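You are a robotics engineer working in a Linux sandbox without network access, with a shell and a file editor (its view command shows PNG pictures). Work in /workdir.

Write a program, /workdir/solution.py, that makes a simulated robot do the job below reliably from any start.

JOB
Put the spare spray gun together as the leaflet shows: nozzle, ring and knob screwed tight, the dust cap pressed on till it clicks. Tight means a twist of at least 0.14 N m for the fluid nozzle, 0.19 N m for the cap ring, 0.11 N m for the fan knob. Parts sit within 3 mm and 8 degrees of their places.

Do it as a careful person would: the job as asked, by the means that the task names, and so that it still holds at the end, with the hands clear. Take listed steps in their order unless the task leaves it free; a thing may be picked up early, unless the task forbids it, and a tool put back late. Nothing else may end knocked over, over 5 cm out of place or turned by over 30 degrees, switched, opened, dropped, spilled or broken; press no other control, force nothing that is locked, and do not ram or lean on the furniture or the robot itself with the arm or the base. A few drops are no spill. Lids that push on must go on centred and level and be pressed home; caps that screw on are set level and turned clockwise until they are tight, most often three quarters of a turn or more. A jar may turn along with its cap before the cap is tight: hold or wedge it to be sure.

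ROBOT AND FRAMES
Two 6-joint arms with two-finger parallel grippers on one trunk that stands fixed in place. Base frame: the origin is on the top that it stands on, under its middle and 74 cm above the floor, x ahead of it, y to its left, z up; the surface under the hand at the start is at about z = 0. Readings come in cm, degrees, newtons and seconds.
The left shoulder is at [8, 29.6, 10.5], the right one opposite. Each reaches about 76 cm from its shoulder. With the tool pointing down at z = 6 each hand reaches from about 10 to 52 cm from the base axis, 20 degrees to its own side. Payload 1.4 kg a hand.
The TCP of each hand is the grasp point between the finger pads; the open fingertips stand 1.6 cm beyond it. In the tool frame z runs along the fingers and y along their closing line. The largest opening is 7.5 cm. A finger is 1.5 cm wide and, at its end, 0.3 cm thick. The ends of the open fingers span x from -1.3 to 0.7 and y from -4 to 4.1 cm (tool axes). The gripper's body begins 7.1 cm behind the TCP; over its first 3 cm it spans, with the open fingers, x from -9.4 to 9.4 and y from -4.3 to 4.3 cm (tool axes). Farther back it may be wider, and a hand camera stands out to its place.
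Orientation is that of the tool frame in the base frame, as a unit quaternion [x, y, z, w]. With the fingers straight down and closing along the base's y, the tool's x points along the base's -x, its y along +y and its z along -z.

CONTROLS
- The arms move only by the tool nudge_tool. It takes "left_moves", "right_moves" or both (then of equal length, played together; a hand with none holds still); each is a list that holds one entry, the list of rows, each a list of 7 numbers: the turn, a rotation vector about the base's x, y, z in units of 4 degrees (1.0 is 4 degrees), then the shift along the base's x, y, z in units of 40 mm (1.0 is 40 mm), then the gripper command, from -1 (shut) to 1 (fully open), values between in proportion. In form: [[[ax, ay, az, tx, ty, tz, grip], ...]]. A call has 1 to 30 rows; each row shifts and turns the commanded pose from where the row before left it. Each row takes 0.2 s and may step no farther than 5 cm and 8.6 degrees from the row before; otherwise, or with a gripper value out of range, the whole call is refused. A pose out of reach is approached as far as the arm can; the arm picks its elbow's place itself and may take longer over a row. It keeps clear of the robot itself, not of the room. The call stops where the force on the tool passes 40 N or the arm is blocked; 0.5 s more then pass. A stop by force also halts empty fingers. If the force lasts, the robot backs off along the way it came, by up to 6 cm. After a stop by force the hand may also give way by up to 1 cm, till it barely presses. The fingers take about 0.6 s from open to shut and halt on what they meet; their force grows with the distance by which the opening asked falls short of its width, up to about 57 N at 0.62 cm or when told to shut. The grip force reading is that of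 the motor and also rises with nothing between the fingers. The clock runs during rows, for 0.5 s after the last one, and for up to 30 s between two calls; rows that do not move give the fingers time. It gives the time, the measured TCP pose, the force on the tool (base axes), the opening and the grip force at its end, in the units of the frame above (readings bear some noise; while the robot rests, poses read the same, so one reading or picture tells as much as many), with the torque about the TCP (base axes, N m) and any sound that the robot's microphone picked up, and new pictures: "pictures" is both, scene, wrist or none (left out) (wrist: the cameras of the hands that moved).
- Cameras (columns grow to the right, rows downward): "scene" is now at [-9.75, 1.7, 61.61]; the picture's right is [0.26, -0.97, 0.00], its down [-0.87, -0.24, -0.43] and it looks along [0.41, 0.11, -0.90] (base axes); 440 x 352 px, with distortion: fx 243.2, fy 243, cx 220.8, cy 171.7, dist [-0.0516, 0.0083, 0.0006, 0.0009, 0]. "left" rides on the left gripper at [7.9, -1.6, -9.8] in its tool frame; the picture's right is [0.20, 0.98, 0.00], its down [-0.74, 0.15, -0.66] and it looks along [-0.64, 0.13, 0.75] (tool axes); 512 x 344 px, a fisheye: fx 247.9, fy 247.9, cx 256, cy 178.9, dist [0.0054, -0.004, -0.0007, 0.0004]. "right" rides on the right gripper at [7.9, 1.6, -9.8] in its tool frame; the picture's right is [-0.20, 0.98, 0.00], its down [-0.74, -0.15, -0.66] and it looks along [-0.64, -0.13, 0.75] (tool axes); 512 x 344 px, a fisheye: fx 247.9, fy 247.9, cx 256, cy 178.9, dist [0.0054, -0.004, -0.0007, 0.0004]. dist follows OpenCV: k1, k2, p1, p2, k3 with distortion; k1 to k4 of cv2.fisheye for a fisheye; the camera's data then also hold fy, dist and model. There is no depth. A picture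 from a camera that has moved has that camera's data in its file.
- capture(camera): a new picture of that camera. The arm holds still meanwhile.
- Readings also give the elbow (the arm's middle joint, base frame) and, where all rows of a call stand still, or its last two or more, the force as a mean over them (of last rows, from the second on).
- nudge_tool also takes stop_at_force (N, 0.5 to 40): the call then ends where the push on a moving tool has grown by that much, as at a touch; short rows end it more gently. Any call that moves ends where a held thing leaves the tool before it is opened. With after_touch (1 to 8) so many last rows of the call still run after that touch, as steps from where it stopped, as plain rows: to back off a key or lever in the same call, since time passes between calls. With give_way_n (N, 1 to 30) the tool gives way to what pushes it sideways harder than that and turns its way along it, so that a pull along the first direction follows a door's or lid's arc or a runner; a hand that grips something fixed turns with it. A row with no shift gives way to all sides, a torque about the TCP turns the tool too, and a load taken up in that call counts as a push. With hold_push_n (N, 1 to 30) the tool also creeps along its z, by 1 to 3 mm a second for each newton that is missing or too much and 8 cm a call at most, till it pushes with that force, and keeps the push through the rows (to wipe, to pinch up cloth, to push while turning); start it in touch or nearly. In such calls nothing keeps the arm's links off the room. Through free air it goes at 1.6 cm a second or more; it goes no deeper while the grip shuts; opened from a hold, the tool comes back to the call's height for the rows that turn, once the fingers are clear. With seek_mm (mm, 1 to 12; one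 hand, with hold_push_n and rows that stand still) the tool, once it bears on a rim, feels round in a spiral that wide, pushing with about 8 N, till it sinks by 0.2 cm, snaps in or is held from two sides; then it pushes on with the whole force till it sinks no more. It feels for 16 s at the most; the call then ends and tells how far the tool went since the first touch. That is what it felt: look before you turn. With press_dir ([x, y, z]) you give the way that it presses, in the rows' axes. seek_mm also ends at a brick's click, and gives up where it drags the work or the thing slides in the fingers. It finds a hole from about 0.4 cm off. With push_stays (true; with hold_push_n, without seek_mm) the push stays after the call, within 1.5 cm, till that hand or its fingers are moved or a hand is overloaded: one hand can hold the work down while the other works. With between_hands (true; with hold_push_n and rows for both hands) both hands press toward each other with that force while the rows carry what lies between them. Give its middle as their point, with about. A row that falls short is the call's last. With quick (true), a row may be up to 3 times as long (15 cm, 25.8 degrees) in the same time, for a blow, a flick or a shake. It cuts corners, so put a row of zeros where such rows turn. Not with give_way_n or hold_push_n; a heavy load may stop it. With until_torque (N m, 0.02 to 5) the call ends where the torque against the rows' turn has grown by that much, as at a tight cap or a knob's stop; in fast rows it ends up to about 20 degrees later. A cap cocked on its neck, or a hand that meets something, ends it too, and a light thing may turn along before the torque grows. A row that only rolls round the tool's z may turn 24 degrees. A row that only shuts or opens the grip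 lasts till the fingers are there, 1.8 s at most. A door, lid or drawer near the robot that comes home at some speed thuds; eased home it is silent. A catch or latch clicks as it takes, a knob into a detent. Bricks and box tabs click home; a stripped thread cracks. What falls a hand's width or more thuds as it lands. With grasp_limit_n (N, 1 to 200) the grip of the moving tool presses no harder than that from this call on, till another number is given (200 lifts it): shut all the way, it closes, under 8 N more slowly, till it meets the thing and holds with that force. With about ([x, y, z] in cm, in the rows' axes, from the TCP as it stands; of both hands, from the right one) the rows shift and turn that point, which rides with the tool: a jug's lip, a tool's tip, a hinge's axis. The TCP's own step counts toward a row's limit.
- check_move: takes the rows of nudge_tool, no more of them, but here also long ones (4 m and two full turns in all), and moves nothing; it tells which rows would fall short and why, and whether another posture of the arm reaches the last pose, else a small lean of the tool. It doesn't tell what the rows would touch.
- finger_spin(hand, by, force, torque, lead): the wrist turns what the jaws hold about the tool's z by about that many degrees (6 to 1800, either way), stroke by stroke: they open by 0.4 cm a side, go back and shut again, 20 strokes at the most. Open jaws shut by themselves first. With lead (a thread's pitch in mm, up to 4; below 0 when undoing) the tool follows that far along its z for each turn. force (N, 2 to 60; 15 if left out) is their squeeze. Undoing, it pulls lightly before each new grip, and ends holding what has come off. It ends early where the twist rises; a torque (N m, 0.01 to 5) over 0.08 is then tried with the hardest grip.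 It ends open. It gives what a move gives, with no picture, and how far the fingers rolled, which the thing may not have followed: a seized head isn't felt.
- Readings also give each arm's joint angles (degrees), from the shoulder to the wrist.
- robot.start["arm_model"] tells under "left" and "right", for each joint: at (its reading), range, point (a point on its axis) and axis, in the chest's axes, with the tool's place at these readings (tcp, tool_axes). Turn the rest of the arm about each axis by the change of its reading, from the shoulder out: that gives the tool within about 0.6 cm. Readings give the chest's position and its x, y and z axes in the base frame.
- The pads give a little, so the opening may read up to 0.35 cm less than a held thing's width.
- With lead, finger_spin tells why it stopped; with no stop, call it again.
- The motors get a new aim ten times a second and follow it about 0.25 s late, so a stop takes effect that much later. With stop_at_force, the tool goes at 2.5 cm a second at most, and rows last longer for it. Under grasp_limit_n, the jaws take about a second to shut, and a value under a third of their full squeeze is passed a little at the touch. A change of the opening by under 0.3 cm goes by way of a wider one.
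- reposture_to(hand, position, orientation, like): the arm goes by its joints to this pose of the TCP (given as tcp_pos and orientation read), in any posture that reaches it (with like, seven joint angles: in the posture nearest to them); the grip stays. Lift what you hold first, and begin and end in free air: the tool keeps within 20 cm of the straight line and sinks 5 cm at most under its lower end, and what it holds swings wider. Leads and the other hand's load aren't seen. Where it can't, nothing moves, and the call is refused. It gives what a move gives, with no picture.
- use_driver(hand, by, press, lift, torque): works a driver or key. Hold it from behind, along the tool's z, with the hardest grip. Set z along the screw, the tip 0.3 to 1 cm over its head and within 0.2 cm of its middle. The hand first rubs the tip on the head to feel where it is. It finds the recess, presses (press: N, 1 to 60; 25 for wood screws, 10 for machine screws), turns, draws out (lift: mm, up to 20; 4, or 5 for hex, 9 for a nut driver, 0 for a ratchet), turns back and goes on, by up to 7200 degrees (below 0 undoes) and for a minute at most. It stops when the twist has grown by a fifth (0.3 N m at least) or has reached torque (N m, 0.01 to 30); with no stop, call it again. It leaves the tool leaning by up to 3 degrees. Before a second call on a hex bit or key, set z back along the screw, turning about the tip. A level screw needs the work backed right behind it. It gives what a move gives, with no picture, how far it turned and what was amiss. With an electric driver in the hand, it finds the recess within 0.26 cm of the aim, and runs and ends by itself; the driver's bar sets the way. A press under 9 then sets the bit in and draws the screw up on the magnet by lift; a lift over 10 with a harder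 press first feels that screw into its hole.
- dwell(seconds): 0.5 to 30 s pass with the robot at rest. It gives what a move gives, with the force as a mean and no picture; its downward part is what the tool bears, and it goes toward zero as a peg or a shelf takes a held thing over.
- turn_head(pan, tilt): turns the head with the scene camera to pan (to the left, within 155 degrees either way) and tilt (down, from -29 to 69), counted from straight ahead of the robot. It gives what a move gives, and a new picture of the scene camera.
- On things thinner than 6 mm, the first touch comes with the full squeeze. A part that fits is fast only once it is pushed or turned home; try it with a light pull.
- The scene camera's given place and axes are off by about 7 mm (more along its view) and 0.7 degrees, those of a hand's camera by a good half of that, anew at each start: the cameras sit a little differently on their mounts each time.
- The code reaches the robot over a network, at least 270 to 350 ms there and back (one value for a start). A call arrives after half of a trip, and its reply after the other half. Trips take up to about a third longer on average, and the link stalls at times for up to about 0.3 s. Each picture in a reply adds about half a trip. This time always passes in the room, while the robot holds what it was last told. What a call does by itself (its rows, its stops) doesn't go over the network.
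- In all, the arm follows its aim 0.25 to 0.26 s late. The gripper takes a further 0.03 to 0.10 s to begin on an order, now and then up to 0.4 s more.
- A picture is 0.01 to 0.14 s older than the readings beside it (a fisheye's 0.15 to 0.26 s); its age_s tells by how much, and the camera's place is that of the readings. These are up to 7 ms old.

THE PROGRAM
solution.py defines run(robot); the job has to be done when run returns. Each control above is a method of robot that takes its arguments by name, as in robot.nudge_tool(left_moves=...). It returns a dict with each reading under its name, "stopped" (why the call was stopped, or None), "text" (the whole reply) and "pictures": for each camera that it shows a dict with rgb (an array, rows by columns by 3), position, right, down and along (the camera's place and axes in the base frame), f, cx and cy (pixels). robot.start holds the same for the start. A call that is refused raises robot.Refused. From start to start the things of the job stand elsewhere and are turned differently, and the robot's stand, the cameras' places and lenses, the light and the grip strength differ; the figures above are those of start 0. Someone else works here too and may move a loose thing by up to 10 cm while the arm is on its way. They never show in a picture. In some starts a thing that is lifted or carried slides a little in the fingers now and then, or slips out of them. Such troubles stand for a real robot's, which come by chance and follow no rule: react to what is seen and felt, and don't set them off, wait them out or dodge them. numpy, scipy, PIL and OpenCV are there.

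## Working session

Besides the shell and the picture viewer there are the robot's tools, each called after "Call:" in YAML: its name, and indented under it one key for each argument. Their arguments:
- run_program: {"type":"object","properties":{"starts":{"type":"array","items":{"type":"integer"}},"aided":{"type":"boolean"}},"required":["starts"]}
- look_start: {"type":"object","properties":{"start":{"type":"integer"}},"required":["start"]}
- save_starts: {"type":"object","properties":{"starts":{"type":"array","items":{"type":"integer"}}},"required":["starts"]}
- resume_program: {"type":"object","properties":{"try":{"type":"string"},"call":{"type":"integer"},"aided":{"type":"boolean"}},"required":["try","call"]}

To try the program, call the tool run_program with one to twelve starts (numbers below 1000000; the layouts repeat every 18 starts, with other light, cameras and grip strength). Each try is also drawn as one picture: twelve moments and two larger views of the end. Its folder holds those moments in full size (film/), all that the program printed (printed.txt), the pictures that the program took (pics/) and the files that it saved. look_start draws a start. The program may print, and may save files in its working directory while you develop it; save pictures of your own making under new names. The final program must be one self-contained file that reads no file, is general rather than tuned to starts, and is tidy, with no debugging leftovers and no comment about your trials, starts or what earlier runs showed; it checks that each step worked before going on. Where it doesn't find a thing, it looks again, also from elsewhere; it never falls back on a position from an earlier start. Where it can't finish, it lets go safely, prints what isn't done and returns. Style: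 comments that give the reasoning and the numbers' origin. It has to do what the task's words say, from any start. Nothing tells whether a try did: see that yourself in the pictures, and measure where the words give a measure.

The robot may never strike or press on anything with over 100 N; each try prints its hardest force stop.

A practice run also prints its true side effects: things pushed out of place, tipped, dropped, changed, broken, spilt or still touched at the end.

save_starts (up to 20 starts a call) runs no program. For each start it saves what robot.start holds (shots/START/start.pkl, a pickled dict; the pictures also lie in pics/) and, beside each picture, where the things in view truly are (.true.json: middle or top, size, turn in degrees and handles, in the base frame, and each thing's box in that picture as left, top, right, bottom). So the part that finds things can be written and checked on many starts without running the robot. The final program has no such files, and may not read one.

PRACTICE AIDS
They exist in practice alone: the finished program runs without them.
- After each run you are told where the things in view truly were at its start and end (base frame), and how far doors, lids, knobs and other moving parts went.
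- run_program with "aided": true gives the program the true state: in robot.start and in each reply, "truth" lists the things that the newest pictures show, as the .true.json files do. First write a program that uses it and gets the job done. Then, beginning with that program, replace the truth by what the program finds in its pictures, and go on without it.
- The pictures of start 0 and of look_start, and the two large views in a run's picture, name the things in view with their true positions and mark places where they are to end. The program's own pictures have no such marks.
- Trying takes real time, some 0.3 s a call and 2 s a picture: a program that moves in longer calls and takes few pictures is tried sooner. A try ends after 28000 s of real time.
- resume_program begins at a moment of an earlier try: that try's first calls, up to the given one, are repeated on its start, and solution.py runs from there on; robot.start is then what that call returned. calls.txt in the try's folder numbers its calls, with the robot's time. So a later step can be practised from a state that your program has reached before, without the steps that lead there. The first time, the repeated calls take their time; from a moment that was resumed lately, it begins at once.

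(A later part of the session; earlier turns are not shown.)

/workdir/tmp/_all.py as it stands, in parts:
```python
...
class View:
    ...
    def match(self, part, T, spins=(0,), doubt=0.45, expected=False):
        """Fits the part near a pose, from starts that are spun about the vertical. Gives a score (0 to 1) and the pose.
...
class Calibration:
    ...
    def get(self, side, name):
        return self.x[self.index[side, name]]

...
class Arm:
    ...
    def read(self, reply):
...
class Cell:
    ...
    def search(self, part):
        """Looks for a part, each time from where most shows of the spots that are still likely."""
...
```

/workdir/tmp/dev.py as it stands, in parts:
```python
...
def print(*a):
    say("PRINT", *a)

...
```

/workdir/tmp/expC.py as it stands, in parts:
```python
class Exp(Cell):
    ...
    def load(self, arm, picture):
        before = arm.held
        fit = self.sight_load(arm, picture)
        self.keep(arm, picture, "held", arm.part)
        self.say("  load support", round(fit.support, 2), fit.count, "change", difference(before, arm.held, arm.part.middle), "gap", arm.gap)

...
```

Call:
run_program:
  starts: [119,508,569,596,504,113,124,125,126,127,128,129]
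  aided: true

```text
start 119: the program ran to its end; ended at 1074 s after 440 calls; force stops 0; side effects: none; picture: runs/042_start119/film.png
truly, at the start (base frame, cm): air baffle middle [33.5, 18.1, 2.2], turned -83.0 degrees; nozzle seal middle [34.2, 12.0, 2.0], turned -83.0 degrees; air cap middle [14.7, 7.0, 1.8], turned -77.0 degrees; fluid nozzle middle [17.5, -5.9, 1.1], turned 20.0 degrees; cap ring middle [27.4, -21.5, 1.4], turned 104.0 degrees; fan knob middle [16.6, -23.2, 1.1], turned 137.0 degrees; peg board middle [33.9, 15.2, 1.2], turned -83.0 degrees; leaflet middle [56.5, 7.9, 13.3], turned -94.0 degrees; sealed lacquer tin middle [65.5, -49.0, 3.9], turned -130.0 degrees; painted swatch middle [66.5, 56.0, 0.9], turned -65.0 degrees
truly, at the end (base frame, cm): cap ring middle [25.5, 4.0, 15.4], turned -155.0 degrees; dust cap middle [25.5, 4.0, 18.6], turned 10.0 degrees; fan knob middle [25.5, -2.6, 13.1], turned -89.0 degrees; peg board middle [33.8, 15.2, 1.2], turned -83.0 degrees; leaflet middle [56.5, 7.9, 13.3], turned -94.0 degrees
time 1074.2 calls 440

start 508: the program ran to its end; ended at 971 s after 399 calls; force stops 0; side effects: none; picture: runs/042_start508/film.png
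truly, at the start (base frame, cm): air baffle middle [32.2, 31.1, 2.2], turned -89.0 degrees; nozzle seal middle [32.2, 24.9, 2.0], turned -89.0 degrees; air cap middle [12.6, 0.4, 1.8], turned 71.0 degrees; fluid nozzle middle [40.9, 20.9, 1.1], turned 35.0 degrees; cap ring middle [25.8, -16.6, 1.4], turned 174.0 degrees; dust cap middle [40.9, 8.1, 1.7], turned -42.0 degrees; fan knob middle [40.4, -20.3, 1.1], turned -112.0 degrees; peg board middle [32.2, 28.1, 1.2], turned -89.0 degrees; leaflet middle [58.0, -6.8, 13.3], turned -84.0 degrees; sealed lacquer tin middle [70.5, -49.0, 3.9], turned -130.0 degrees; painted swatch middle [71.5, 56.0, 0.9], turned -65.0 degrees
truly, at the end (base frame, cm): cap ring middle [30.5, 4.0, 15.4], turned -161.0 degrees; dust cap middle [30.5, 4.0, 18.6], turned 29.0 degrees; fan knob middle [30.5, -2.6, 13.1], turned -80.0 degrees; peg board middle [32.2, 28.1, 1.2], turned -89.0 degrees
time 971.2 calls 399

start 569: the program ran to its end; ended at 1082 s after 460 calls; force stops 0; side effects: none; picture: runs/042_start569/film.png
truly, at the start (base frame, cm): air baffle middle [33.5, 18.1, 2.2], turned -83.0 degrees; nozzle seal middle [34.2, 12.0, 2.0], turned -83.0 degrees; air cap middle [14.7, 7.0, 1.8], turned -77.0 degrees; fluid nozzle middle [17.5, -5.9, 1.1], turned 20.0 degrees; cap ring middle [27.4, -21.5, 1.4], turned 104.0 degrees; fan knob middle [16.6, -23.2, 1.1], turned 137.0 degrees; peg board middle [33.9, 15.2, 1.2], turned -83.0 degrees; leaflet middle [56.5, 7.9, 13.3], turned -94.0 degrees; sealed lacquer tin middle [65.5, -49.0, 3.9], turned -130.0 degrees; painted swatch middle [66.5, 56.0, 0.9], turned -65.0 degrees
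truly, at the end (base frame, cm): cap ring middle [25.5, 4.0, 15.4], turned -178.0 degrees; dust cap middle [25.5, 4.0, 18.6], turned 74.0 degrees; fan knob middle [25.5, -2.6, 13.1], turned -88.0 degrees; peg board middle [33.9, 15.2, 1.2], turned -83.0 degrees; leaflet middle [56.5, 7.9, 13.3], turned -94.0 degrees
time 1082.0 calls 460

start 596: the program ran to its end; ended at 1023 s after 408 calls; force stops 0; side effects: none; picture: runs/042_start596/film.png
truly, at the start (base frame, cm): air baffle middle [26.6, 21.1, 2.2], turned -90.0 degrees; nozzle seal middle [26.6, 14.9, 2.0], turned -90.0 degrees; air cap middle [20.2, 6.2, 1.8], turned 96.0 degrees; fluid nozzle middle [40.3, 1.3, 1.1], turned 143.0 degrees; cap ring middle [35.7, -15.1, 1.4], turned -46.0 degrees; dust cap middle [42.0, -33.6, 1.7], turned 75.0 degrees; fan knob middle [40.2, 11.3, 1.1], turned -102.0 degrees; peg board middle [26.6, 18.1, 1.2], turned -90.0 degrees; leaflet middle [61.2, -6.1, 13.3], turned -104.0 degrees; sealed lacquer tin middle [70.5, -49.0, 3.9], turned -130.0 degrees; painted swatch middle [71.5, 56.0, 0.9], turned -65.0 degrees
truly, at the end (base frame, cm): air baffle middle [30.5, 3.9, 15.6], turned -83.0 degrees; air cap middle [30.5, 4.0, 17.8], turned 90.0 degrees; fluid nozzle middle [30.5, 4.0, 17.5], turned 169.0 degrees; cap ring middle [30.5, 4.0, 15.4], turned -42.0 degrees; dust cap middle [30.5, 4.0, 18.6], turned 156.0 degrees; fan knob middle [30.5, -2.6, 13.1], turned -159.0 degrees; peg board middle [26.6, 18.1, 1.2], turned -90.0 degrees
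time 1022.6 calls 408

start 504: the program ran to its end; ended at 1042 s after 430 calls; force stops 0; side effects: none; picture: runs/042_start504/film.png
truly, at the start (base frame, cm): air baffle middle [27.6, 42.6, 2.2], turned -83.0 degrees; nozzle seal middle [28.4, 36.5, 2.0], turned -83.0 degrees; air cap middle [13.0, 15.7, 1.8], turned -116.0 degrees; fluid nozzle middle [39.0, 17.0, 1.1], turned -32.0 degrees; cap ring middle [38.8, -16.4, 1.4], turned 117.0 degrees; dust cap middle [34.2, 3.5, 1.7], turned 67.0 degrees; fan knob middle [25.4, 5.2, 1.1], turned -107.0 degrees; leaflet middle [58.6, 31.2, 13.3], turned -83.0 degrees; peg board middle [28.0, 39.6, 1.2], turned -83.0 degrees; sealed lacquer tin middle [70.5, -34.0, 3.9], turned -130.0 degrees
truly, at the end (base frame, cm): cap ring middle [30.5, 19.0, 15.4], turned 153.0 degrees; dust cap middle [30.5, 19.0, 18.6], turned 22.0 degrees; fan knob middle [30.5, 12.4, 13.1], turned -97.0 degrees; peg board middle [27.9, 39.6, 1.2], turned -83.0 degrees; leaflet middle [58.6, 31.2, 13.3], turned -83.0 degrees
time 1041.7 calls 430

start 113: the program ran to its end; ended at 1067 s after 443 calls; force stops 0; side effects: none; picture: runs/042_start113/film.png
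truly, at the start (base frame, cm): air baffle middle [20.1, 42.3, 2.2], turned -62.0 degrees; nozzle seal middle [23.0, 36.8, 2.0], turned -62.0 degrees; air cap middle [21.2, 9.9, 1.8], turned 95.0 degrees; fluid nozzle middle [34.0, 31.3, 1.1], turned 8.0 degrees; cap ring middle [31.7, 6.7, 1.4], turned -112.0 degrees; dust cap middle [55.2, -1.7, 1.7], turned -13.0 degrees; fan knob middle [18.7, 17.6, 1.1], turned 83.0 degrees; leaflet middle [57.2, 27.8, 13.3], turned -76.0 degrees; peg board middle [21.5, 39.7, 1.2], turned -62.0 degrees; sealed lacquer tin middle [70.5, -34.0, 3.9], turned -130.0 degrees
truly, at the end (base frame, cm): cap ring middle [30.5, 19.0, 15.4], turned 177.0 degrees; dust cap middle [30.5, 19.0, 18.6], turned -20.0 degrees; fan knob middle [30.5, 12.4, 13.1], turned 123.0 degrees; peg board middle [21.5, 39.7, 1.2], turned -62.0 degrees; leaflet middle [57.2, 27.8, 13.3], turned -76.0 degrees
time 1066.9 calls 443

start 124: the program ran to its end; ended at 1287 s after 552 calls; force stops 0; side effects: none; picture: runs/042_start124/film.png
truly, at the start (base frame, cm): air baffle middle [31.3, 46.8, 2.2], turned -89.0 degrees; nozzle seal middle [31.4, 40.6, 2.0], turned -89.0 degrees; air cap middle [25.3, 3.4, 1.8], turned 55.0 degrees; fluid nozzle middle [22.3, 30.3, 1.1], turned -130.0 degrees; cap ring middle [21.3, -15.4, 1.4], turned -179.0 degrees; dust cap middle [37.6, 9.6, 1.7], turned 38.0 degrees; fan knob middle [45.8, 6.6, 1.1], turned 12.0 degrees; peg board middle [31.4, 43.8, 1.2], turned -89.0 degrees; leaflet middle [57.1, 31.9, 13.3], turned -93.0 degrees; sealed lacquer tin middle [70.5, -34.0, 3.9], turned -130.0 degrees
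truly, at the end (base frame, cm): cap ring middle [30.5, 19.0, 15.4], turned -129.0 degrees; dust cap middle [30.5, 19.0, 18.6], turned 17.0 degrees; fan knob middle [30.5, 12.4, 13.1], turned 93.0 degrees; peg board middle [31.3, 43.8, 1.2], turned -90.0 degrees; leaflet middle [57.2, 31.9, 13.3], turned -92.0 degrees
time 1287.1 calls 552

start 125: the program ran to its end; ended at 1099 s after 464 calls; force stops 0; side effects: none; picture: runs/042_start125/film.png
truly, at the start (base frame, cm): air baffle middle [14.4, -6.9, 2.2], turned -69.0 degrees; nozzle seal middle [16.6, -12.7, 2.0], turned -69.0 degrees; fluid nozzle middle [48.0, -14.3, 1.1], turned -151.0 degrees; cap ring middle [43.6, -34.7, 1.4], turned -113.0 degrees; dust cap middle [52.1, -35.9, 1.7], turned 129.0 degrees; fan knob middle [35.0, -32.5, 1.1], turned 115.0 degrees; painted swatch middle [28.6, 44.2, 0.9], turned -20.0 degrees; peg board middle [15.5, -9.7, 1.2], turned -69.0 degrees; leaflet middle [60.3, 0.2, 13.3], turned -51.0 degrees
truly, at the end (base frame, cm): fluid nozzle middle [36.4, -21.6, 17.5], turned -165.0 degrees; cap ring middle [36.4, -21.6, 15.4], turned -169.0 degrees; dust cap middle [36.4, -21.6, 18.6], turned 129.0 degrees; fan knob middle [41.1, -26.2, 13.1], turned 166.0 degrees; painted swatch middle [28.6, 44.2, 0.9], turned -20.0 degrees; peg board middle [15.4, -9.7, 1.2], turned -69.0 degrees
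time 1098.4 calls 464

start 126: the program ran to its end; ended at 1200 s after 477 calls; force stops 0; side effects: none; picture: runs/042_start126/film.png
truly, at the start (base frame, cm): air baffle middle [27.6, 42.6, 2.2], turned -83.0 degrees; nozzle seal middle [28.4, 36.5, 2.0], turned -83.0 degrees; air cap middle [13.0, 15.7, 1.8], turned -116.0 degrees; fluid nozzle middle [39.0, 17.0, 1.1], turned -32.0 degrees; cap ring middle [38.8, -16.4, 1.4], turned 117.0 degrees; dust cap middle [34.2, 3.5, 1.7], turned 67.0 degrees; fan knob middle [25.4, 5.2, 1.1], turned -107.0 degrees; leaflet middle [58.6, 31.2, 13.3], turned -83.0 degrees; peg board middle [28.0, 39.6, 1.2], turned -83.0 degrees; sealed lacquer tin middle [70.5, -34.0, 3.9], turned -130.0 degrees
truly, at the end (base frame, cm): cap ring middle [30.5, 19.0, 15.4], turned 145.0 degrees; dust cap middle [30.5, 19.0, 18.6], turned 21.0 degrees; fan knob middle [30.5, 12.4, 13.1], turned -96.0 degrees; peg board middle [27.9, 39.6, 1.2], turned -83.0 degrees; leaflet middle [58.6, 31.2, 13.3], turned -83.0 degrees
time 1200.3 calls 477

start 127: the program ran to its end; ended at 1003 s after 406 calls; force stops 0; side effects: none; picture: runs/042_start127/film.png
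truly, at the start (base frame, cm): air baffle middle [29.5, 30.0, 2.2], turned -59.0 degrees; nozzle seal middle [32.8, 24.7, 2.0], turned -59.0 degrees; air cap middle [27.6, -23.4, 1.8], turned -117.0 degrees; fluid nozzle middle [21.2, 32.0, 1.1], turned 136.0 degrees; cap ring middle [41.8, 4.2, 1.4], turned -16.0 degrees; dust cap middle [11.6, -11.5, 1.7], turned 149.0 degrees; fan knob middle [44.7, 22.4, 1.1], turned -168.0 degrees; peg board middle [31.1, 27.4, 1.2], turned -59.0 degrees; leaflet middle [61.0, 13.1, 13.3], turned -87.0 degrees; sealed lacquer tin middle [70.5, -44.0, 3.9], turned -130.0 degrees
truly, at the end (base frame, cm): cap ring middle [30.5, 9.0, 15.4], turned 58.0 degrees; dust cap middle [30.5, 9.0, 18.6], turned -159.0 degrees; fan knob middle [30.5, 2.4, 13.1], turned 135.0 degrees; peg board middle [31.1, 27.4, 1.2], turned -59.0 degrees; leaflet middle [61.0, 13.1, 13.3], turned -87.0 degrees
time 1002.5 calls 406

start 128: the program ran to its end; ended at 1081 s after 458 calls; force stops 0; side effects: none; picture: runs/042_start128/film.png
truly, at the start (base frame, cm): air baffle middle [26.6, 21.1, 2.2], turned -90.0 degrees; nozzle seal middle [26.6, 14.9, 2.0], turned -90.0 degrees; air cap middle [20.2, 6.2, 1.8], turned 96.0 degrees; fluid nozzle middle [40.3, 1.3, 1.1], turned 143.0 degrees; cap ring middle [35.7, -15.1, 1.4], turned -46.0 degrees; dust cap middle [42.0, -33.6, 1.7], turned 75.0 degrees; fan knob middle [40.2, 11.3, 1.1], turned -102.0 degrees; peg board middle [26.6, 18.1, 1.2], turned -90.0 degrees; leaflet middle [61.2, -6.1, 13.3], turned -104.0 degrees; sealed lacquer tin middle [70.5, -49.0, 3.9], turned -130.0 degrees; painted swatch middle [71.5, 56.0, 0.9], turned -65.0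 degrees
truly, at the end (base frame, cm): air baffle middle [30.6, 4.0, 15.6], turned -90.0 degrees; air cap middle [30.5, 4.0, 17.8], turned 88.0 degrees; fluid nozzle middle [30.5, 4.0, 17.5], turned 88.0 degrees; cap ring middle [30.5, 4.0, 15.4], turned -38.0 degrees; dust cap middle [30.5, 4.0, 18.6], turned 143.0 degrees; fan knob middle [30.5, -2.6, 13.1], turned -151.0 degrees; peg board middle [26.7, 18.2, 1.2], turned -90.0 degrees
time 1080.6 calls 458

start 129: the program ran to its end; ended at 1247 s after 543 calls; force stops 0; side effects: none; picture: runs/042_start129/film.png
truly, at the start (base frame, cm): air baffle middle [12.3, -2.6, 2.2], turned -29.0 degrees; nozzle seal middle [17.8, -5.6, 2.0], turned -29.0 degrees; air cap middle [32.7, -5.4, 1.8], turned -88.0 degrees; fluid nozzle middle [10.7, 5.4, 1.1], turned 166.0 degrees; cap ring middle [23.9, -31.1, 1.4], turned -168.0 degrees; dust cap middle [36.9, -29.8, 1.7], turned -42.0 degrees; fan knob middle [39.6, -24.7, 1.1], turned 21.0 degrees; painted swatch middle [21.6, 51.3, 0.9], turned -20.0 degrees; leaflet middle [51.6, 1.2, 13.3], turned -41.0 degrees; peg board middle [15.0, -4.1, 1.2], turned -29.0 degrees
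truly, at the end (base frame, cm): air baffle middle [29.4, -14.5, 15.6], turned -117.0 degrees; air cap middle [29.3, -14.5, 17.8], turned -44.0 degrees; cap ring middle [29.3, -14.5, 15.4], turned -97.0 degrees; dust cap middle [29.3, -14.5, 18.6], turned -42.0 degrees; fan knob middle [34.0, -19.2, 13.1], turned 14.0 degrees; painted swatch middle [21.6, 51.3, 0.9], turned -20.0 degrees; leaflet middle [51.6, 1.2, 13.3], turned -41.0 degrees
time 1246.4 calls 543
```

```bash
cd /workdir; cat > tmp/sum.py <<'EOF'
import sys,glob,pickle,re,numpy as np
for d in sorted(glob.glob(f'/workdir/runs/{sys.argv[1]}_*')):
    T=open(d+'/dbg.txt').read().split('\n'); L=pickle.load(open(d+'/log.pkl','rb')); last={}
    for i,(n,kw,r) in enumerate(L['calls']):
        t=r.get('truth') or []; t=t['things'] if isinstance(t,dict) else t
        for x in t: last[x['name']]=(i+1,x)
    a=last['air cap']; gy=45 if int(d.split('start')[1])%18 in (3,10,17) else 0
    F=max(np.linalg.norm(r.get(s+'_ft_force',[0])) for _,_,r in L['calls'] for s in ('left','right'))
    M={}
    for l in T:
        m=re.search(r' M (-?[\d.]+)',l)
        if m: mm=float(m[1]); M['cur']=[*M.get('cur',[])[-1:],mm]
        m=re.search(r'screwed (\w+ \w+)',l)
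        if m: M[m[1][-4:]]=round(np.mean(M.pop('cur',[0])),2)
    print(d.split('/')[-1],'horns',(a[1]['yaw']-gy)%180-90,'@',a[0],'snap@',[re.match(r'\[(\d+)',l)[1] for l in T if 'sounds' in l],'z',[last[p][1]['centre'][2] for p in ('air baffle','nozzle seal','fluid nozzle','air cap','cap ring','dust cap','fan knob')],'M',[float(v) for v in M.values()],f'F {F:.0f}','stars',sum('star' in l for l in T))
    for l in T:
        if ('PRINT' in l and ' is on' not in l and 'put together' not in l) or 'Traceback' in l or 'put down' in l or 'take off' in l or 'load False' in l or 'gun False' in l: print('     ',l[:130])
EOF
python tmp/sum.py 042
```

```text
042_start113 horns -3.0 @ 443 snap@ ['326'] z [15.6, 16.2, 17.5, 17.8, 15.4, 18.6, 13.1] M [0.52, 0.7, 0.44] F 19 stars 0
      [186 395s] put down cap ring
042_start119 horns 3.0 @ 440 snap@ ['331'] z [15.6, 16.2, 17.5, 17.8, 15.4, 18.6, 13.1] M [0.47, 0.76, 0.38] F 16 stars 2
      [278 627s] put down dust cap
042_start124 horns -2.0 @ 377 snap@ ['328'] z [15.6, 16.2, 17.5, 17.8, 15.4, 18.6, 13.1] M [0.42, 0.55, 0.45] F 18 stars 4
      [84 146s] PRINT the fingers closed to 2.1 cm on the fluid nozzle
      [94 172s] PRINT the fluid nozzle is not where it seemed to lie
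      [371 776s] PRINT the fan knob is not on the gun
      [398 844s] put down fan knob
      [425 913s] put down fan knob
042_start125 horns 0.0 @ 464 snap@ ['286'] z [15.6, 16.2, 17.5, 17.8, 15.4, 18.6, 13.1] M [0.46, 0.6, 0.46] F 19 stars 0
042_start126 horns 0.0 @ 477 snap@ ['358'] z [15.6, 16.2, 17.5, 17.8, 15.4, 18.6, 13.1] M [0.45, 0.75, 0.48] F 19 stars 0
      [112 263s] put down fluid nozzle
042_start127 horns -3.0 @ 406 snap@ ['293'] z [15.6, 16.2, 17.5, 17.8, 15.4, 18.6, 13.1] M [0.44, 0.74, 0.39] F 20 stars 0
042_start128 horns -2.0 @ 458 snap@ ['360'] z [15.6, 16.2, 17.5, 17.8, 15.4, 18.6, 13.1] M [0.57, 0.56, 0.5] F 20 stars 0
      [71 130s] PRINT the fluid nozzle is not where it was seen
      [76 139s] PRINT there is less room round the fluid nozzle than it seemed
      [91 182s] PRINT there is less room round the fluid nozzle than it seemed
      [327 714s] PRINT something holds the right hand off its goal
      [329 718s] PRINT something holds the right hand back
042_start129 horns 1.0 @ 543 snap@ ['330'] z [15.6, 16.2, 17.5, 17.8, 15.4, 18.6, 13.1] M [0.42, 0.62, 0.49] F 19 stars 0
042_start504 horns 2.0 @ 430 snap@ ['312'] z [15.6, 16.2, 17.5, 17.8, 15.4, 18.6, 13.1] M [0.43, 0.54, 0.4] F 18 stars 0
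      [0 0s] PRINT the leaflet was not found
      [95 194s] put down fluid nozzle
042_start508 horns -1.0 @ 399 snap@ ['285'] z [15.6, 16.2, 17.5, 17.8, 15.4, 18.6, 13.1] M [0.48, 0.63, 0.44] F 19 stars 0
042_start569 horns 0.0 @ 460 snap@ ['353'] z [15.6, 16.2, 17.5, 17.8, 15.4, 18.6, 13.1] M [0.45, 0.78, 0.44] F 19 stars 3
      [301 649s] put down dust cap
042_start596 horns 0.0 @ 408 snap@ ['299'] z [15.6, 16.2, 17.5, 17.8, 15.4, 18.6, 13.1] M [0.48, 0.63, 0.42] F 18 stars 0
```

```bash
cd /workdir; ls; cat build.sh; wc -l src/*.py; ls runs | tail -15; cat tmp/d.sh; cat tmp/sum.py
```

```text
__pycache__
build.sh
pics
runs
shots
solution.py
src
start0
tmp
#!/bin/bash
# usage: build.sh [extra files]
cd /workdir; cat src/[a-y]_*.py "$@" > solution.py; python -m py_compile solution.py && wc -l solution.py
   230 src/a_geom.py
   163 src/b_fit.py
   107 src/c_shapes.py
   111 src/d_parts.py
   102 src/e_kin.py
    74 src/f_room.py
   282 src/g_find.py
   327 src/h_arm.py
   401 src/i_cell.py
   124 src/j_plan.py
   493 src/k_job.py
  2414 total
039_start113
040_start113
041_start113
042_start113
042_start119
042_start124
042_start125
042_start126
042_start127
042_start128
042_start129
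042_start504
042_start508
042_start569
042_start596
#!/bin/bash
# d.sh run from to  (call numbers)
awk -v a=$2 -v b=$3 '{n=substr($1,2)+0} n>=a && n<=b' /workdir/runs/$1/dbg.txt | sed 's/  */ /g; s/\[ /[/g; s/ \]/]/g; s/fwd,side,z //; s/ centre.*//; s/stopped //' | cut -c1-${4:-190}
import sys,glob,pickle,re,numpy as np
for d in sorted(glob.glob(f'/workdir/runs/{sys.argv[1]}_*')):
    T=open(d+'/dbg.txt').read().split('\n'); L=pickle.load(open(d+'/log.pkl','rb')); last={}
    for i,(n,kw,r) in enumerate(L['calls']):
        t=r.get('truth') or []; t=t['things'] if isinstance(t,dict) else t
        for x in t: last[x['name']]=(i+1,x)
    a=last['air cap']; gy=45 if int(d.split('start')[1])%18 in (3,10,17) else 0
    F=max(np.linalg.norm(r.get(s+'_ft_force',[0])) for _,_,r in L['calls'] for s in ('left','right'))
    M={}
    for l in T:
        m=re.search(r' M (-?[\d.]+)',l)
        if m: mm=float(m[1]); M['cur']=[*M.get('cur',[])[-1:],mm]
        m=re.search(r'screwed (\w+ \w+)',l)
        if m: M[m[1][-4:]]=round(np.mean(M.pop('cur',[0])),2)
    print(d.split('/')[-1],'horns',(a[1]['yaw']-gy)%180-90,'@',a[0],'snap@',[re.match(r'\[(\d+)',l)[1] for l in T if 'sounds' in l],'z',[last[p][1]['centre'][2] for p in ('air baffle','nozzle seal','fluid nozzle','air cap','cap ring','dust cap','fan knob')],'M',[float(v) for v in M.values()],f'F {F:.0f}','stars',sum('star' in l for l in T))
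    for l in T:
        if ('PRINT' in l and ' is on' not in l and 'put together' not in l) or 'Traceback' in l or 'put down' in l or 'take off' in l or 'load False' in l or 'gun False' in l: print('     ',l[:130])
```

```bash
cd /workdir; cat src/k_job.py
```

```text
# ---------------------------------------------------------------- the job

# The joints' friction adds up to this much (N m) to the twist that is read while a part turns freely.
IDLE_TWIST = 0.14
FULL_SQUEEZE = 200      # a limit this high is none


class Job(Cell):

    def on_gun(self, part, held, z, heading, aside=np.zeros(3)):
        """The tool's pose that brings a part, held so, upright to a height over its place."""
        yaw = heading + 90 - bearing(held[1, :3])
        if part is AIR_CAP:
            yaw -= wrap(yaw - bearing(self.gun[:, 1]), 180)
        return pose(apply(self.gun, part.axis + aside + z * Z), turn(Z * yaw)) @ inv(held)

    def gun_grips(self, part, T, rise):
        return {arm: Grips(arm, part, self.gun @ T, rise, AT_GUN) for arm in self.arms}

    def ways_to_gun(self, part):
        return self.gun_grips(part, part.upright(part.rest), part.clear - part.rest + 0.8)

    # -- getting a part into the hand

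    def plan_pick(self, part, T, at_gun):
        """The best (value, arm, heading, pitch); bringing out the other arm has to be worth it."""
        picks = [(arm, *best_pick(arm, part, T, at_gun[arm], bearing(self.gun[:, 1]))) for arm in self.arms]
        return max(((value * (0.8 if self.folded(arm) else 1), arm, *grip) for arm, value, *grip in picks),
                   key=lambda pick: pick[0])

    def fetch(self, part):
        """Ends with the part in a hand that can put it on the gun; on the way it may be put down and taken anew."""
        for _ in range(6):
            arm = next((arm for arm in self.arms if arm.part), None) or self.pick_up(part)
            if arm.part is part and arm.setbacks < 2 and self.ways_on(arm)[1].any():
                return arm
            self.put_down(arm)
        raise Setback(f"no grip was found that gets the {part.name} to the gun")

    def pick_up(self, part, or_neighbour=True):
        """Finds a loose part and takes it up; or, where another one bars the fingers, that one. Gives the arm."""
        if part not in self.places:
            self.search(part)
        if part in self.doubted:
            self.examine(part)
        spot = self.places[part][:3, 3]
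        value, arm, heading, pitch = self.plan_pick(part, self.places[part], self.ways_to_gun(part))
        if not value:
            for other, T in list(self.places.items()):
                between_them = flat_distance(T[:3, 3], spot) - other.radius - part.radius
                if or_neighbour and other is not part and between_them < 2.5:
                    return self.pick_up(other, False)
            self.miss(part, spot)
            raise Setback(f"the {part.name} seems to lie where no hand can grip it")
        calibrated = arm.calibrated
        self.use(arm)
        if not calibrated:
            return self.pick_up(part, or_neighbour)
        self.take(arm, part, heading, pitch)
        return arm

    def take(self, arm, part, heading, pitch):
        """Comes down round a loose part, looking at it three times on the way, grips it and lifts it."""
        def grip(lift=0.0):
            T = self.places[part]
            return shifted(grip_on(part, T, heading if lies(T) else squared_up(part, T, heading), pitch), lift * Z)

        arm.opening = min(OPEN, part.width + SLACK)
        arm.go(grip(5.5))
        view, planned = self.view(arm.picture(), arm), self.places[part]
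        score, T = self.sight_part(view, part, 4)
        shift = flat_distance(apply(T, part.middle), apply(planned, part.middle)) if score else np.inf
        # Right where it was expected a weaker sight will do: it may stand before the leaflet, which is masked out.
        if score < (0.3 if shift < 1 and part is not NOZZLE else 0.55):
            self.miss(part, planned[:3, 3])
            self.survey(view, 0.9)
            raise Setback(f"the {part.name} is not where it was seen")
        self.note(part, T, score)
        if shift > 2 or angle_between(T[:3, 2], planned[:3, 2]) > 25:
            raise Setback(f"the {part.name} lies otherwise than it seemed")
        for lift in (2.8, 0):
            if room_round(arm, part, arm.postures([grip(4), grip(2), grip()], arm.q), AT_TABLE).min() < 0.1:
                raise Setback(f"there is less room round the {part.name} than it seemed")
            arm.glide(grip(lift))
            view = self.view(arm.picture(), arm)
            score, T = self.sight_part(view, part, 0.6)
            if score < 0.15 and lift:
                raise Setback(f"the {part.name} went out of sight")
            # Between the fingers less of it shows, so a fit that jumps is more likely wrong than the one before.
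            before = apply(self.places[part], part.middle)
            if score > 0.55 and flat_distance(apply(T, part.middle), before) < 0.3 + lift / 4:
                self.note(part, T, score)
        arm.settle(grip(), (0.1, 0.1, 0.06), 3)
        self.doubt(part)        # a grip that fails may tip it over
        self.shut(arm, part, part.squeeze, lean_of(self.places[part]) > 45)
        # The fingers have pulled it into their middle, and turned the nozzle's flats or a lying part to face them.
        T, across = self.places[part], unit(arm.tool[:3, 1] * (1, 1, 0))
        waist, slant = apply(T, Z * part.waist), arm.heading - squared_up(part, T, arm.heading)
        T = about(waist, Z * slant * (abs(slant) < 40)) @ T
        T = shifted(T, across * (across @ (apply(arm.tool, arm.point) - waist)))
        arm.hold(part, T)
        self.forget(part)
        self.missed_at[part] = []
        # The first centimetre goes slowly, as a washer has to come off its peg.
        arm.glide(shifted(arm.tool, 1.2 * Z), 0.4, free=False)
        arm.glide(shifted(arm.tool, 3.5 * Z), 1.5)
        self.check_load(arm)
        self.sight_load(arm, arm.picture())

    def shut(self, arm, part, squeeze, lying=False):
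        """The pads give by up to 0.35 cm. A lying part may be met at its widest, from corner to corner."""
        def fits():
            return part.width - 0.4 < arm.gap < (np.hypot(2 * part.radius, part.height) if lying else part.width + 0.12)

        arm.set_fingers(0, grasp_limit_n=squeeze)
        if not fits():
            arm.play([arm.aim] * 3)
        if not fits():
            raise Setback(f"the fingers closed to {arm.gap:.1f} cm on the {part.name}")

    def check_load(self, arm):
        if arm.part and arm.gap < arm.part.width - 0.6:
            part, T, arm.part = arm.part, inv(self.gun) @ arm.tool @ arm.held, None
            if flat_distance(T[:3, 3], part.axis) < 1.5:
                # It may well have dropped onto its place.
                self.set_fitted(part, part.upright(part.mouth, bearing(T[:, 0])))
                self.let_go(arm, part)
                self.inspect(arm, part)
            else:
                self.miss(part, apply(self.gun, T[:3, 3]), fallen=True)
            raise Setback(f"the {part.name} slipped out of the fingers")

    def put_down(self, arm):
        """Puts the load on a free spot from which it is better to take: upright if the hand can turn so far."""
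        part, at_gun = arm.part, self.ways_to_gun(arm.part)
        spots = grid((12, 45, 4.0), (-36, 37, 4.0), (0, 1))
        space = self.room.distance(spots, ["table"])
        # Most grips are feasible some 24 cm from an arm's base, with 9 cm of space.
        suits = ramp(space, 3.5, 9) * np.exp(-((flat_distance(spots, arm.chain.base) - 24) / 16) ** 2)
        grips = [pose(R=hand_axes(0, pitch)) for pitch in range(-55, 66, 5)]
        grips = [shifted(T, -apply(T @ arm.held, part.middle)) for T in grips]
        grips = [shifted(T, -Z * min(part.lowest(T @ arm.held), apply(T, TIP_CORNERS)[:, 2].min())) for T in grips]
        leans = np.array([lean_of(T @ arm.held) for T in grips])
        # Let go with some lean, a part rocks onto its underside or its side; a flat one stays on its side less easily.
        on_side = ramp(leans, 60, 90) * ramp(leans, 90 + min(30, 14 * part.height), 90)
        worth = ramp(leans, 20, 0) + 0.01 * on_side + 1e-6 * ramp(leans, 150, 180)
        best = 0, None, None
        for _ in range(6):
            spot = spots[suits.argmax()]
            suits *= ramp(flat_distance(spots, spot), 0, 14)
            headings = bearing(spot - arm.chain.base) + SWINGS[::2]
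            poses = pose(spot) @ spun_round(grips, np.zeros(3), headings)
            values = np.zeros(poses.shape[:2])
            values[worth > 0] = ease(arm, part, poses[worth > 0], 4, ["table"]) * worth[worth > 0, None] * FACING[::2]
            if values.any():
                goal = poses[np.unravel_index(values.argmax(), values.shape)]
                T = goal @ arm.held
                axis = T[:3, 2] * ((1, 1, 0) if lies(T) else Z)
                T = part.resting(turn(swing(T[:3, 2], axis)) @ T[:3, :3], spot)
                value = (self.plan_pick(part, T, at_gun)[0] + SLANTING / 10) * values.max() ** 0.5
                best = max(best, (value, goal, T), key=lambda option: option[0])
        _, goal, T = best
        if goal is None:
            raise Setback(f"there is no spot to put the {part.name} down")
        arm.go(shifted(goal, 3.5 * Z))
        self.check_load(arm)
        # It may have slid in the fingers, so it goes down by feel: till the hand trails by 0.9 cm, which makes 3 N.
        for z in (2.6, 1.8, 1.0, 0.3, -0.2):
            arm.glide(shifted(goal, z * Z), 0.25, free=False)
            if (arm.tool - goal)[2, 3] > z + 0.9:
                break
        arm.relax()
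        arm.part = None
        self.note(part, T)
        if lean_of(goal @ arm.held) < 8:
            self.trust(part)
        arm.set_fingers(min(OPEN, part.width + SLACK))
        arm.glide(shifted(arm.tool, 4.5 * Z))

    # -- putting it on

    def ways_on(self, arm):
        """Headings, and the ease with which the hand can put its load on the gun at each."""
        part = arm.part
        headings = bearing(apply(self.gun, part.axis) - arm.chain.base) + SWINGS
        poses = np.array([self.on_gun(part, arm.held, part.rest, heading) for heading in headings])
        # The fingers of a hand that stood a part up, or that leans over backward, do not hold it as the gun needs.
        tips = apply(inv(arm.held), TIP_CORNERS)[:, 2].min()
        fit_to_use = abs(tips - part.tip) < 0.5 and arm.held[0, 2] < 0
        eases = ease(arm, part, poses, part.clear - part.rest + 0.8, AT_GUN)
        return headings, eases * in_view(arm, part, poses) * FACING * fit_to_use

    def aim_at_gun(self, arm):
        """One picture shows both the gun and the load, so the errors of arm and camera drop out."""
        self.check_load(arm)
        self.sight_load(arm, self.look_at_gun(arm))
        if arm.part is DUST_CAP and abs(self.horns_askew()) > 3.5:
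            raise Setback("the air cap has turned")

    def put_on(self, arm):
        """Brings the load over its place, looking three times on the way down, and leaves it there."""
        part = arm.part
        headings, eases = self.ways_on(arm)

        def over(z, aside=np.zeros(3)):
            return self.on_gun(part, arm.held, z, headings[eases.argmax()], aside)

        arm.go(over(part.clear + 2))
        # A dust cap that rubs on the air cap rolls it round, unseen. So where it catches, it is lifted and aimed anew.
        for may_rub in (False, False, False, False, True) if part is DUST_CAP else (True,):
            self.sounds.clear()
            self.aim_at_gun(arm)
            for z in sorted({part.clear + 0.4, part.mouth + 0.4}, reverse=True):
                arm.glide(over(z), 0.6)
                self.aim_at_gun(arm)
                arm.settle(over(z))
            if self.lower(arm, over, may_rub):
                break
            arm.glide(over(part.clear + 2), 0.6)
        self.check_load(arm)
        arm.part = None
        self.set_fitted(part, part.upright(part.rest, bearing((inv(self.gun) @ arm.tool @ arm.held)[:, 0])))
        self.let_go(arm, part)
        self.inspect(arm, part)

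    def lower(self, arm, over, may_rub):
        """Sinks the load, and tells whether it got under the last rim; over(z, aside) gives the tool's poses.

        It is led at most 0.8 cm lower than it is, which makes 3 N. Where it catches and may rub, it is led to and fro
        in a widening star (circles would roll the air cap round); friction keeps it some 0.4 cm behind."""
        part, spoke, now = arm.part, 0.0, (arm.tool @ arm.held)[2, 3]
        while spoke < 1:
            before, z = now, max(now - 0.8, part.rest - 0.4)
            if spoke:
                ends = circle(spoke, 0, 6)[:3] @ turn(Z * CHANCE.uniform(0, 180))
                poses = [over(z, share * end) for end in ends for share in (0.5, 1, 1, 0.3, -0.4, -1, -1, -0.4, 0)]
            else:
                poses = [over(min(before, z + up)) for up in (0.6, 0.4, 0.2, 0)]
            arm.follow(arm.postures(poses, arm.q), free=False)
            now = (arm.tool @ arm.held)[2, 3]
            sank = now < before - 0.25
            # The wider the star that found nothing deeper, the likelier this is the bottom, and misjudged.
            if now < part.past + spoke / 4 and (z < part.rest - 0.3 or not sank):
                return True
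            if not (sank or may_rub):
                return False
            spoke = 0.0 if sank else max(spoke + 0.15, 0.3)
        raise Setback(f"the {part.name} caught {now - part.rest:.1f} cm over its place")

    def let_go(self, arm, part):
        """Opens the fingers and rises over the part."""
        arm.relax()
        arm.set_fingers(2 * part.radius + 1.2)
        top = max(self.fitted[part][2, 3] + part.height, part.clear)
        arm.glide(shifted(arm.tool, Z * max(0, top + 1.2 - apply(arm.tool, TIP_CORNERS)[:, 2].min())))

    def inspect(self, arm, part):
        """Sees how a part sits that lies loose on the gun; bad news are checked from two more sides."""
        spot, seen = apply(self.gun, part.axis + (part.clear + 5) * Z), False
        for side in (None, 45, -45):
            if side is None or self.face(arm, spot, side, 2, 22):
                T = self.sight_fitted(arm, self.look_at_gun(arm), part)
                if T is not None:
                    self.set_fitted(part, T)
                    if self.sits(part):
                        return self.set_fitted(part, part.upright(T[2, 3], bearing(T[:, 0])))
                    seen = True
        if not seen:
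            self.set_fitted(part, None)
            self.miss(part, spot, fallen=True)
        raise Setback(f"the {part.name} does not sit as it should" if seen else f"the {part.name} is not on the gun")

    def sits(self, part):
        return self.fitted[part][2, 3] < part.past and lean_of(self.fitted[part]) < 6

    def regrip(self, part):
        """Grips a part on the gun where the hand can turn farthest. Gives arm, grip and range of headings."""
        options = [(min(span, 130) * leaning ** 0.5 * (0.8 if self.folded(arm) else 1), arm, pitch, stroke)
                   for arm, grips in self.gun_grips(part, self.fitted[part], 3).items()
                   for pitch, leaning, span, stroke in zip(PITCHES, LEANING, grips.spans, grips.strokes)]
        value, arm, pitch, (first, last) = max(options, key=lambda option: option[0])
        if not value:
            raise Setback(f"no hand reaches the {part.name} on the gun")
        if not arm.calibrated:
            self.use(arm)
            return self.regrip(part)
        self.use(arm)
        first, last = first - 3, last + 3
        heading = self.first_heading(part, first) if part.turns and self.sits(part) else (first + last) / 2

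        def grip(lift=0.0):
            T = self.gun @ self.fitted[part]
            return shifted(grip_on(part, T, squared_up(part, T, heading), pitch), lift * Z)

        arm.opening = 2 * part.radius + 1.2
        arm.go(grip(max(part.height, part.clear - part.seat) - part.tip + 1.2))
        self.look_at_gun(arm)
        arm.glide(grip())
        self.look_at_gun(arm)
        arm.settle(grip(), (0.07, 0.07, 0.07), 3)
        self.shut(arm, part, part.squeeze)
        return arm, inv(grip()) @ self.gun @ self.fitted[part], (first, last)

    def first_heading(self, part, limit):
        heading = squared_up(part, self.gun @ self.fitted[part], limit)
        return heading - 60 * (heading > limit + 7)

    def take_off(self, part):
        """Lifts a part that does not sit well off the gun, to put it on anew."""
        arm, _, _ = self.regrip(part)
        arm.hold(part, self.gun @ self.fitted[part])
        self.set_fitted(part, None)
        self.doubt(part)
        self.withdraw(arm)

    def horns_askew(self):
        """The leaflet has the air cap's horns in line with the FAN arm."""
        return wrap(bearing(self.fitted[AIR_CAP][:, 0]) - 90, 180)

    def align_horns(self):
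        """Turns the air cap to within 2.5 degrees; the rest of the 8 is for what the later parts drag it round."""
        for _ in range(3):
            if abs(self.horns_askew()) < 2.5:
                return
            self.empty_hands()
            arm, _, _ = self.regrip(AIR_CAP)
            T, angle = self.fitted[AIR_CAP], -np.clip(self.horns_askew(), -25, 25)
            arm.glide(about(self.gun[:3, 3], Z * angle) @ arm.tool, free=False)
            self.set_fitted(AIR_CAP, AIR_CAP.upright(T[2, 3], bearing(T[:, 0]) + angle))
            self.let_go(arm, AIR_CAP)
            self.look_at_gun(arm)
        if abs(self.horns_askew()) > 3.5:
            raise Setback("the air cap's horns stay askew")

    # -- making it fast

    def twist(self, arm, part, held, first, last, **options):
        """Turns the gripped part clockwise from heading to heading, with 1 N on it. Tells whether that was stopped."""
        before, T = arm.heading, self.fitted[part]
        headings = np.linspace(first, last, int((first - last) / 6) + 2)[1:]
        poses = [self.on_gun(part, held, T[2, 3] - 0.25, heading) for heading in headings]
        stopped = arm.play(arm.aims_for(arm.postures(poses, arm.q)), **options)
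        turned = wrap(before - arm.heading - 150) + 150
        z = max(part.seat, T[2, 3] - (part.rest - part.seat) * turned / (360 * part.turns))
        self.set_fitted(part, part.upright(z, bearing(T[:, 0]) - turned))
        return stopped

    def resistance(self, arm, part):
        """The twist (N m) about the part's axis with which it holds the hand back."""
        return (arm.moment + np.cross(arm.tool[:3, 3] - apply(self.gun, part.axis), arm.force) / 100)[2]

    def tighten(self, arm, part, held, first, last):
        """Turns on in small steps with the hardest grip. Tells whether the twist reached twice what is asked.

        A single reading scatters by 0.1 N m, so the mean of two counts."""
        arm.set_fingers(0, grasp_limit_n=FULL_SQUEEZE)
        twists = [0.0]
        for goal in np.arange(first - 2.5, max(first - 50, last - 5), -2.5):
            self.twist(arm, part, held, goal + 2.5, goal)
            twists.append(self.resistance(arm, part))
            if np.mean(twists[-2:]) > 2 * part.tight + IDLE_TWIST:
                return True
        return False

    def screw(self, part):
        """Runs the part down stroke by stroke, with a grip that slips before it can do harm, and tightens it."""
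        arm, held, (first, last) = self.regrip(part)
        turned, thread = 0.0, 360 * part.turns

        def heading():
            return (first + last) / 2 + wrap(arm.heading - (first + last) / 2)

        while turned < thread + 720:
            start = heading()
            stopped = self.twist(arm, part, held, start, last, until_torque=1.3 * part.tight)
            tight = ((stopped or self.resistance(arm, part) > part.tight + IDLE_TWIST)
                     and self.tighten(arm, part, held, heading(), last))
            turned += max(start - heading(), 15)
            # Before the thread's end it may be the hand that has met something, unless a new stroke stops at once.
            if tight and (turned > thread - 45 or start - heading() < 30):
                break
            arm.opening = 2 * part.radius + 1.2
            back = self.first_heading(part, first)
            headings = np.linspace(heading(), back, int(abs(back - heading()) / 7.5) + 2)[1:]
            arm.follow(arm.postures([self.on_gun(part, held, self.fitted[part][2, 3], h) for h in headings], arm.q))
            self.shut(arm, part, part.squeeze if turned < thread else FULL_SQUEEZE)
        self.let_go(arm, part)
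        if tight and turned > thread - 45:
            self.look_at_gun(arm)
            return
        self.inspect(arm, part)
        if not tight and self.fitted[part][2, 3] > part.rest - 0.1:
            self.take_off(part)
        if not tight or self.fitted[part][2, 3] > part.seat + 0.15:
            raise Setback(f"the {part.name} is tight but not down" if tight else f"the {part.name} does not get tight")

    @property
    def clicked(self):
        """The cap may click while it is only being set down; a pop means that it has come off again."""
        return bool(self.sounds) and self.sounds[-1] != "pop"

    def press(self, part):
        """Presses the part down a little harder each time, till after it has clicked; that takes some 11 N."""
        arm, _, _ = self.regrip(part)
        slack = arm.aim.copy()
        for force in (8, 14, 20, 26, 32):
            clicked_before = self.clicked
            arm.play([*np.linspace(arm.aim, slack + arm.give(-Z * force), 4)[1:]])
            if clicked_before and self.clicked and force > 11:
                break
        self.let_go(arm, part)
        if not self.clicked:
            self.inspect(arm, part)
            if self.fitted[part][2, 3] > (part.rest + part.seat) / 2:
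                raise Setback(f"the {part.name} did not click")
        self.set_fitted(part, part.upright(part.seat))

    # -- the whole

    def withdraw(self, arm):
        """Rises straight out of whatever the hand is in, with its load if it has one."""
        if not arm.part and arm.opening == 0:
            arm.set_fingers(min(OPEN, arm.gap + SLACK))
        lifts = np.arange(0, 8.0, 0.5)
        postures, _ = arm.solve(np.array([shifted(arm.tool, lift * Z) for lift in lifts]), arm.q)
        clear = arm.clearance(postures, ["berth"], 0.0) > 1
        if not clear[0]:
            arm.glide(shifted(arm.tool, Z * lifts[clear.argmax() if clear.any() else -1]), 0.6)

    def complete(self, part):
        if part in self.fitted and not self.sits(part):
            self.take_off(part)
        if part not in self.fitted:
            if part in (RING, DUST_CAP):
                self.align_horns()
            self.put_on(self.fetch(part))
        if part.turns:
            self.screw(part)
        elif part is DUST_CAP:
            self.press(part)
        self.done.append(part)

    def recover(self):
        for arm in self.arms:
            arm.setbacks += 1
            for step in () if self.folded(arm) else (self.feel_load, self.withdraw):
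                self.attempt(step, arm)

    def feel_load(self, arm):
        """Rows that stand still give the fingers time to show whether they have lost their load."""
        arm.play([arm.aim] * 3)
        self.check_load(arm)

    def attempt(self, step, *arguments):
        try:
            step(*arguments)
            return True
        except (Setback, self.robot.Refused, np.linalg.LinAlgError) as reason:
            print(reason)
            return False

    def persist(self, step, *arguments, tries):
        for _ in range(tries):
            if self.attempt(step, *arguments):
                return True
            self.recover()
        return False

    def empty_hands(self):
        for arm in self.arms:
            if arm.part:
                self.put_down(arm)

    def stand_clear(self):
        self.empty_hands()
        for arm in sorted(self.arms, key=self.folded):
            self.fold(arm)

    def work(self):
        if any(self.persist(self.look_round, pan, tries=1) for pan in (None, 0, 20, -20, 10, -10)):
            for part in PARTS:
                if not self.persist(self.complete, part, tries=16):
                    break
                print(f"the {part.name} is on")
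        self.persist(self.stand_clear, tries=3)
        missing = [part.name for part in PARTS if part not in self.done]
        print("not done: " + ", ".join(missing) if missing else "the gun is put together")


def run(robot):
    Job(robot).work()
```

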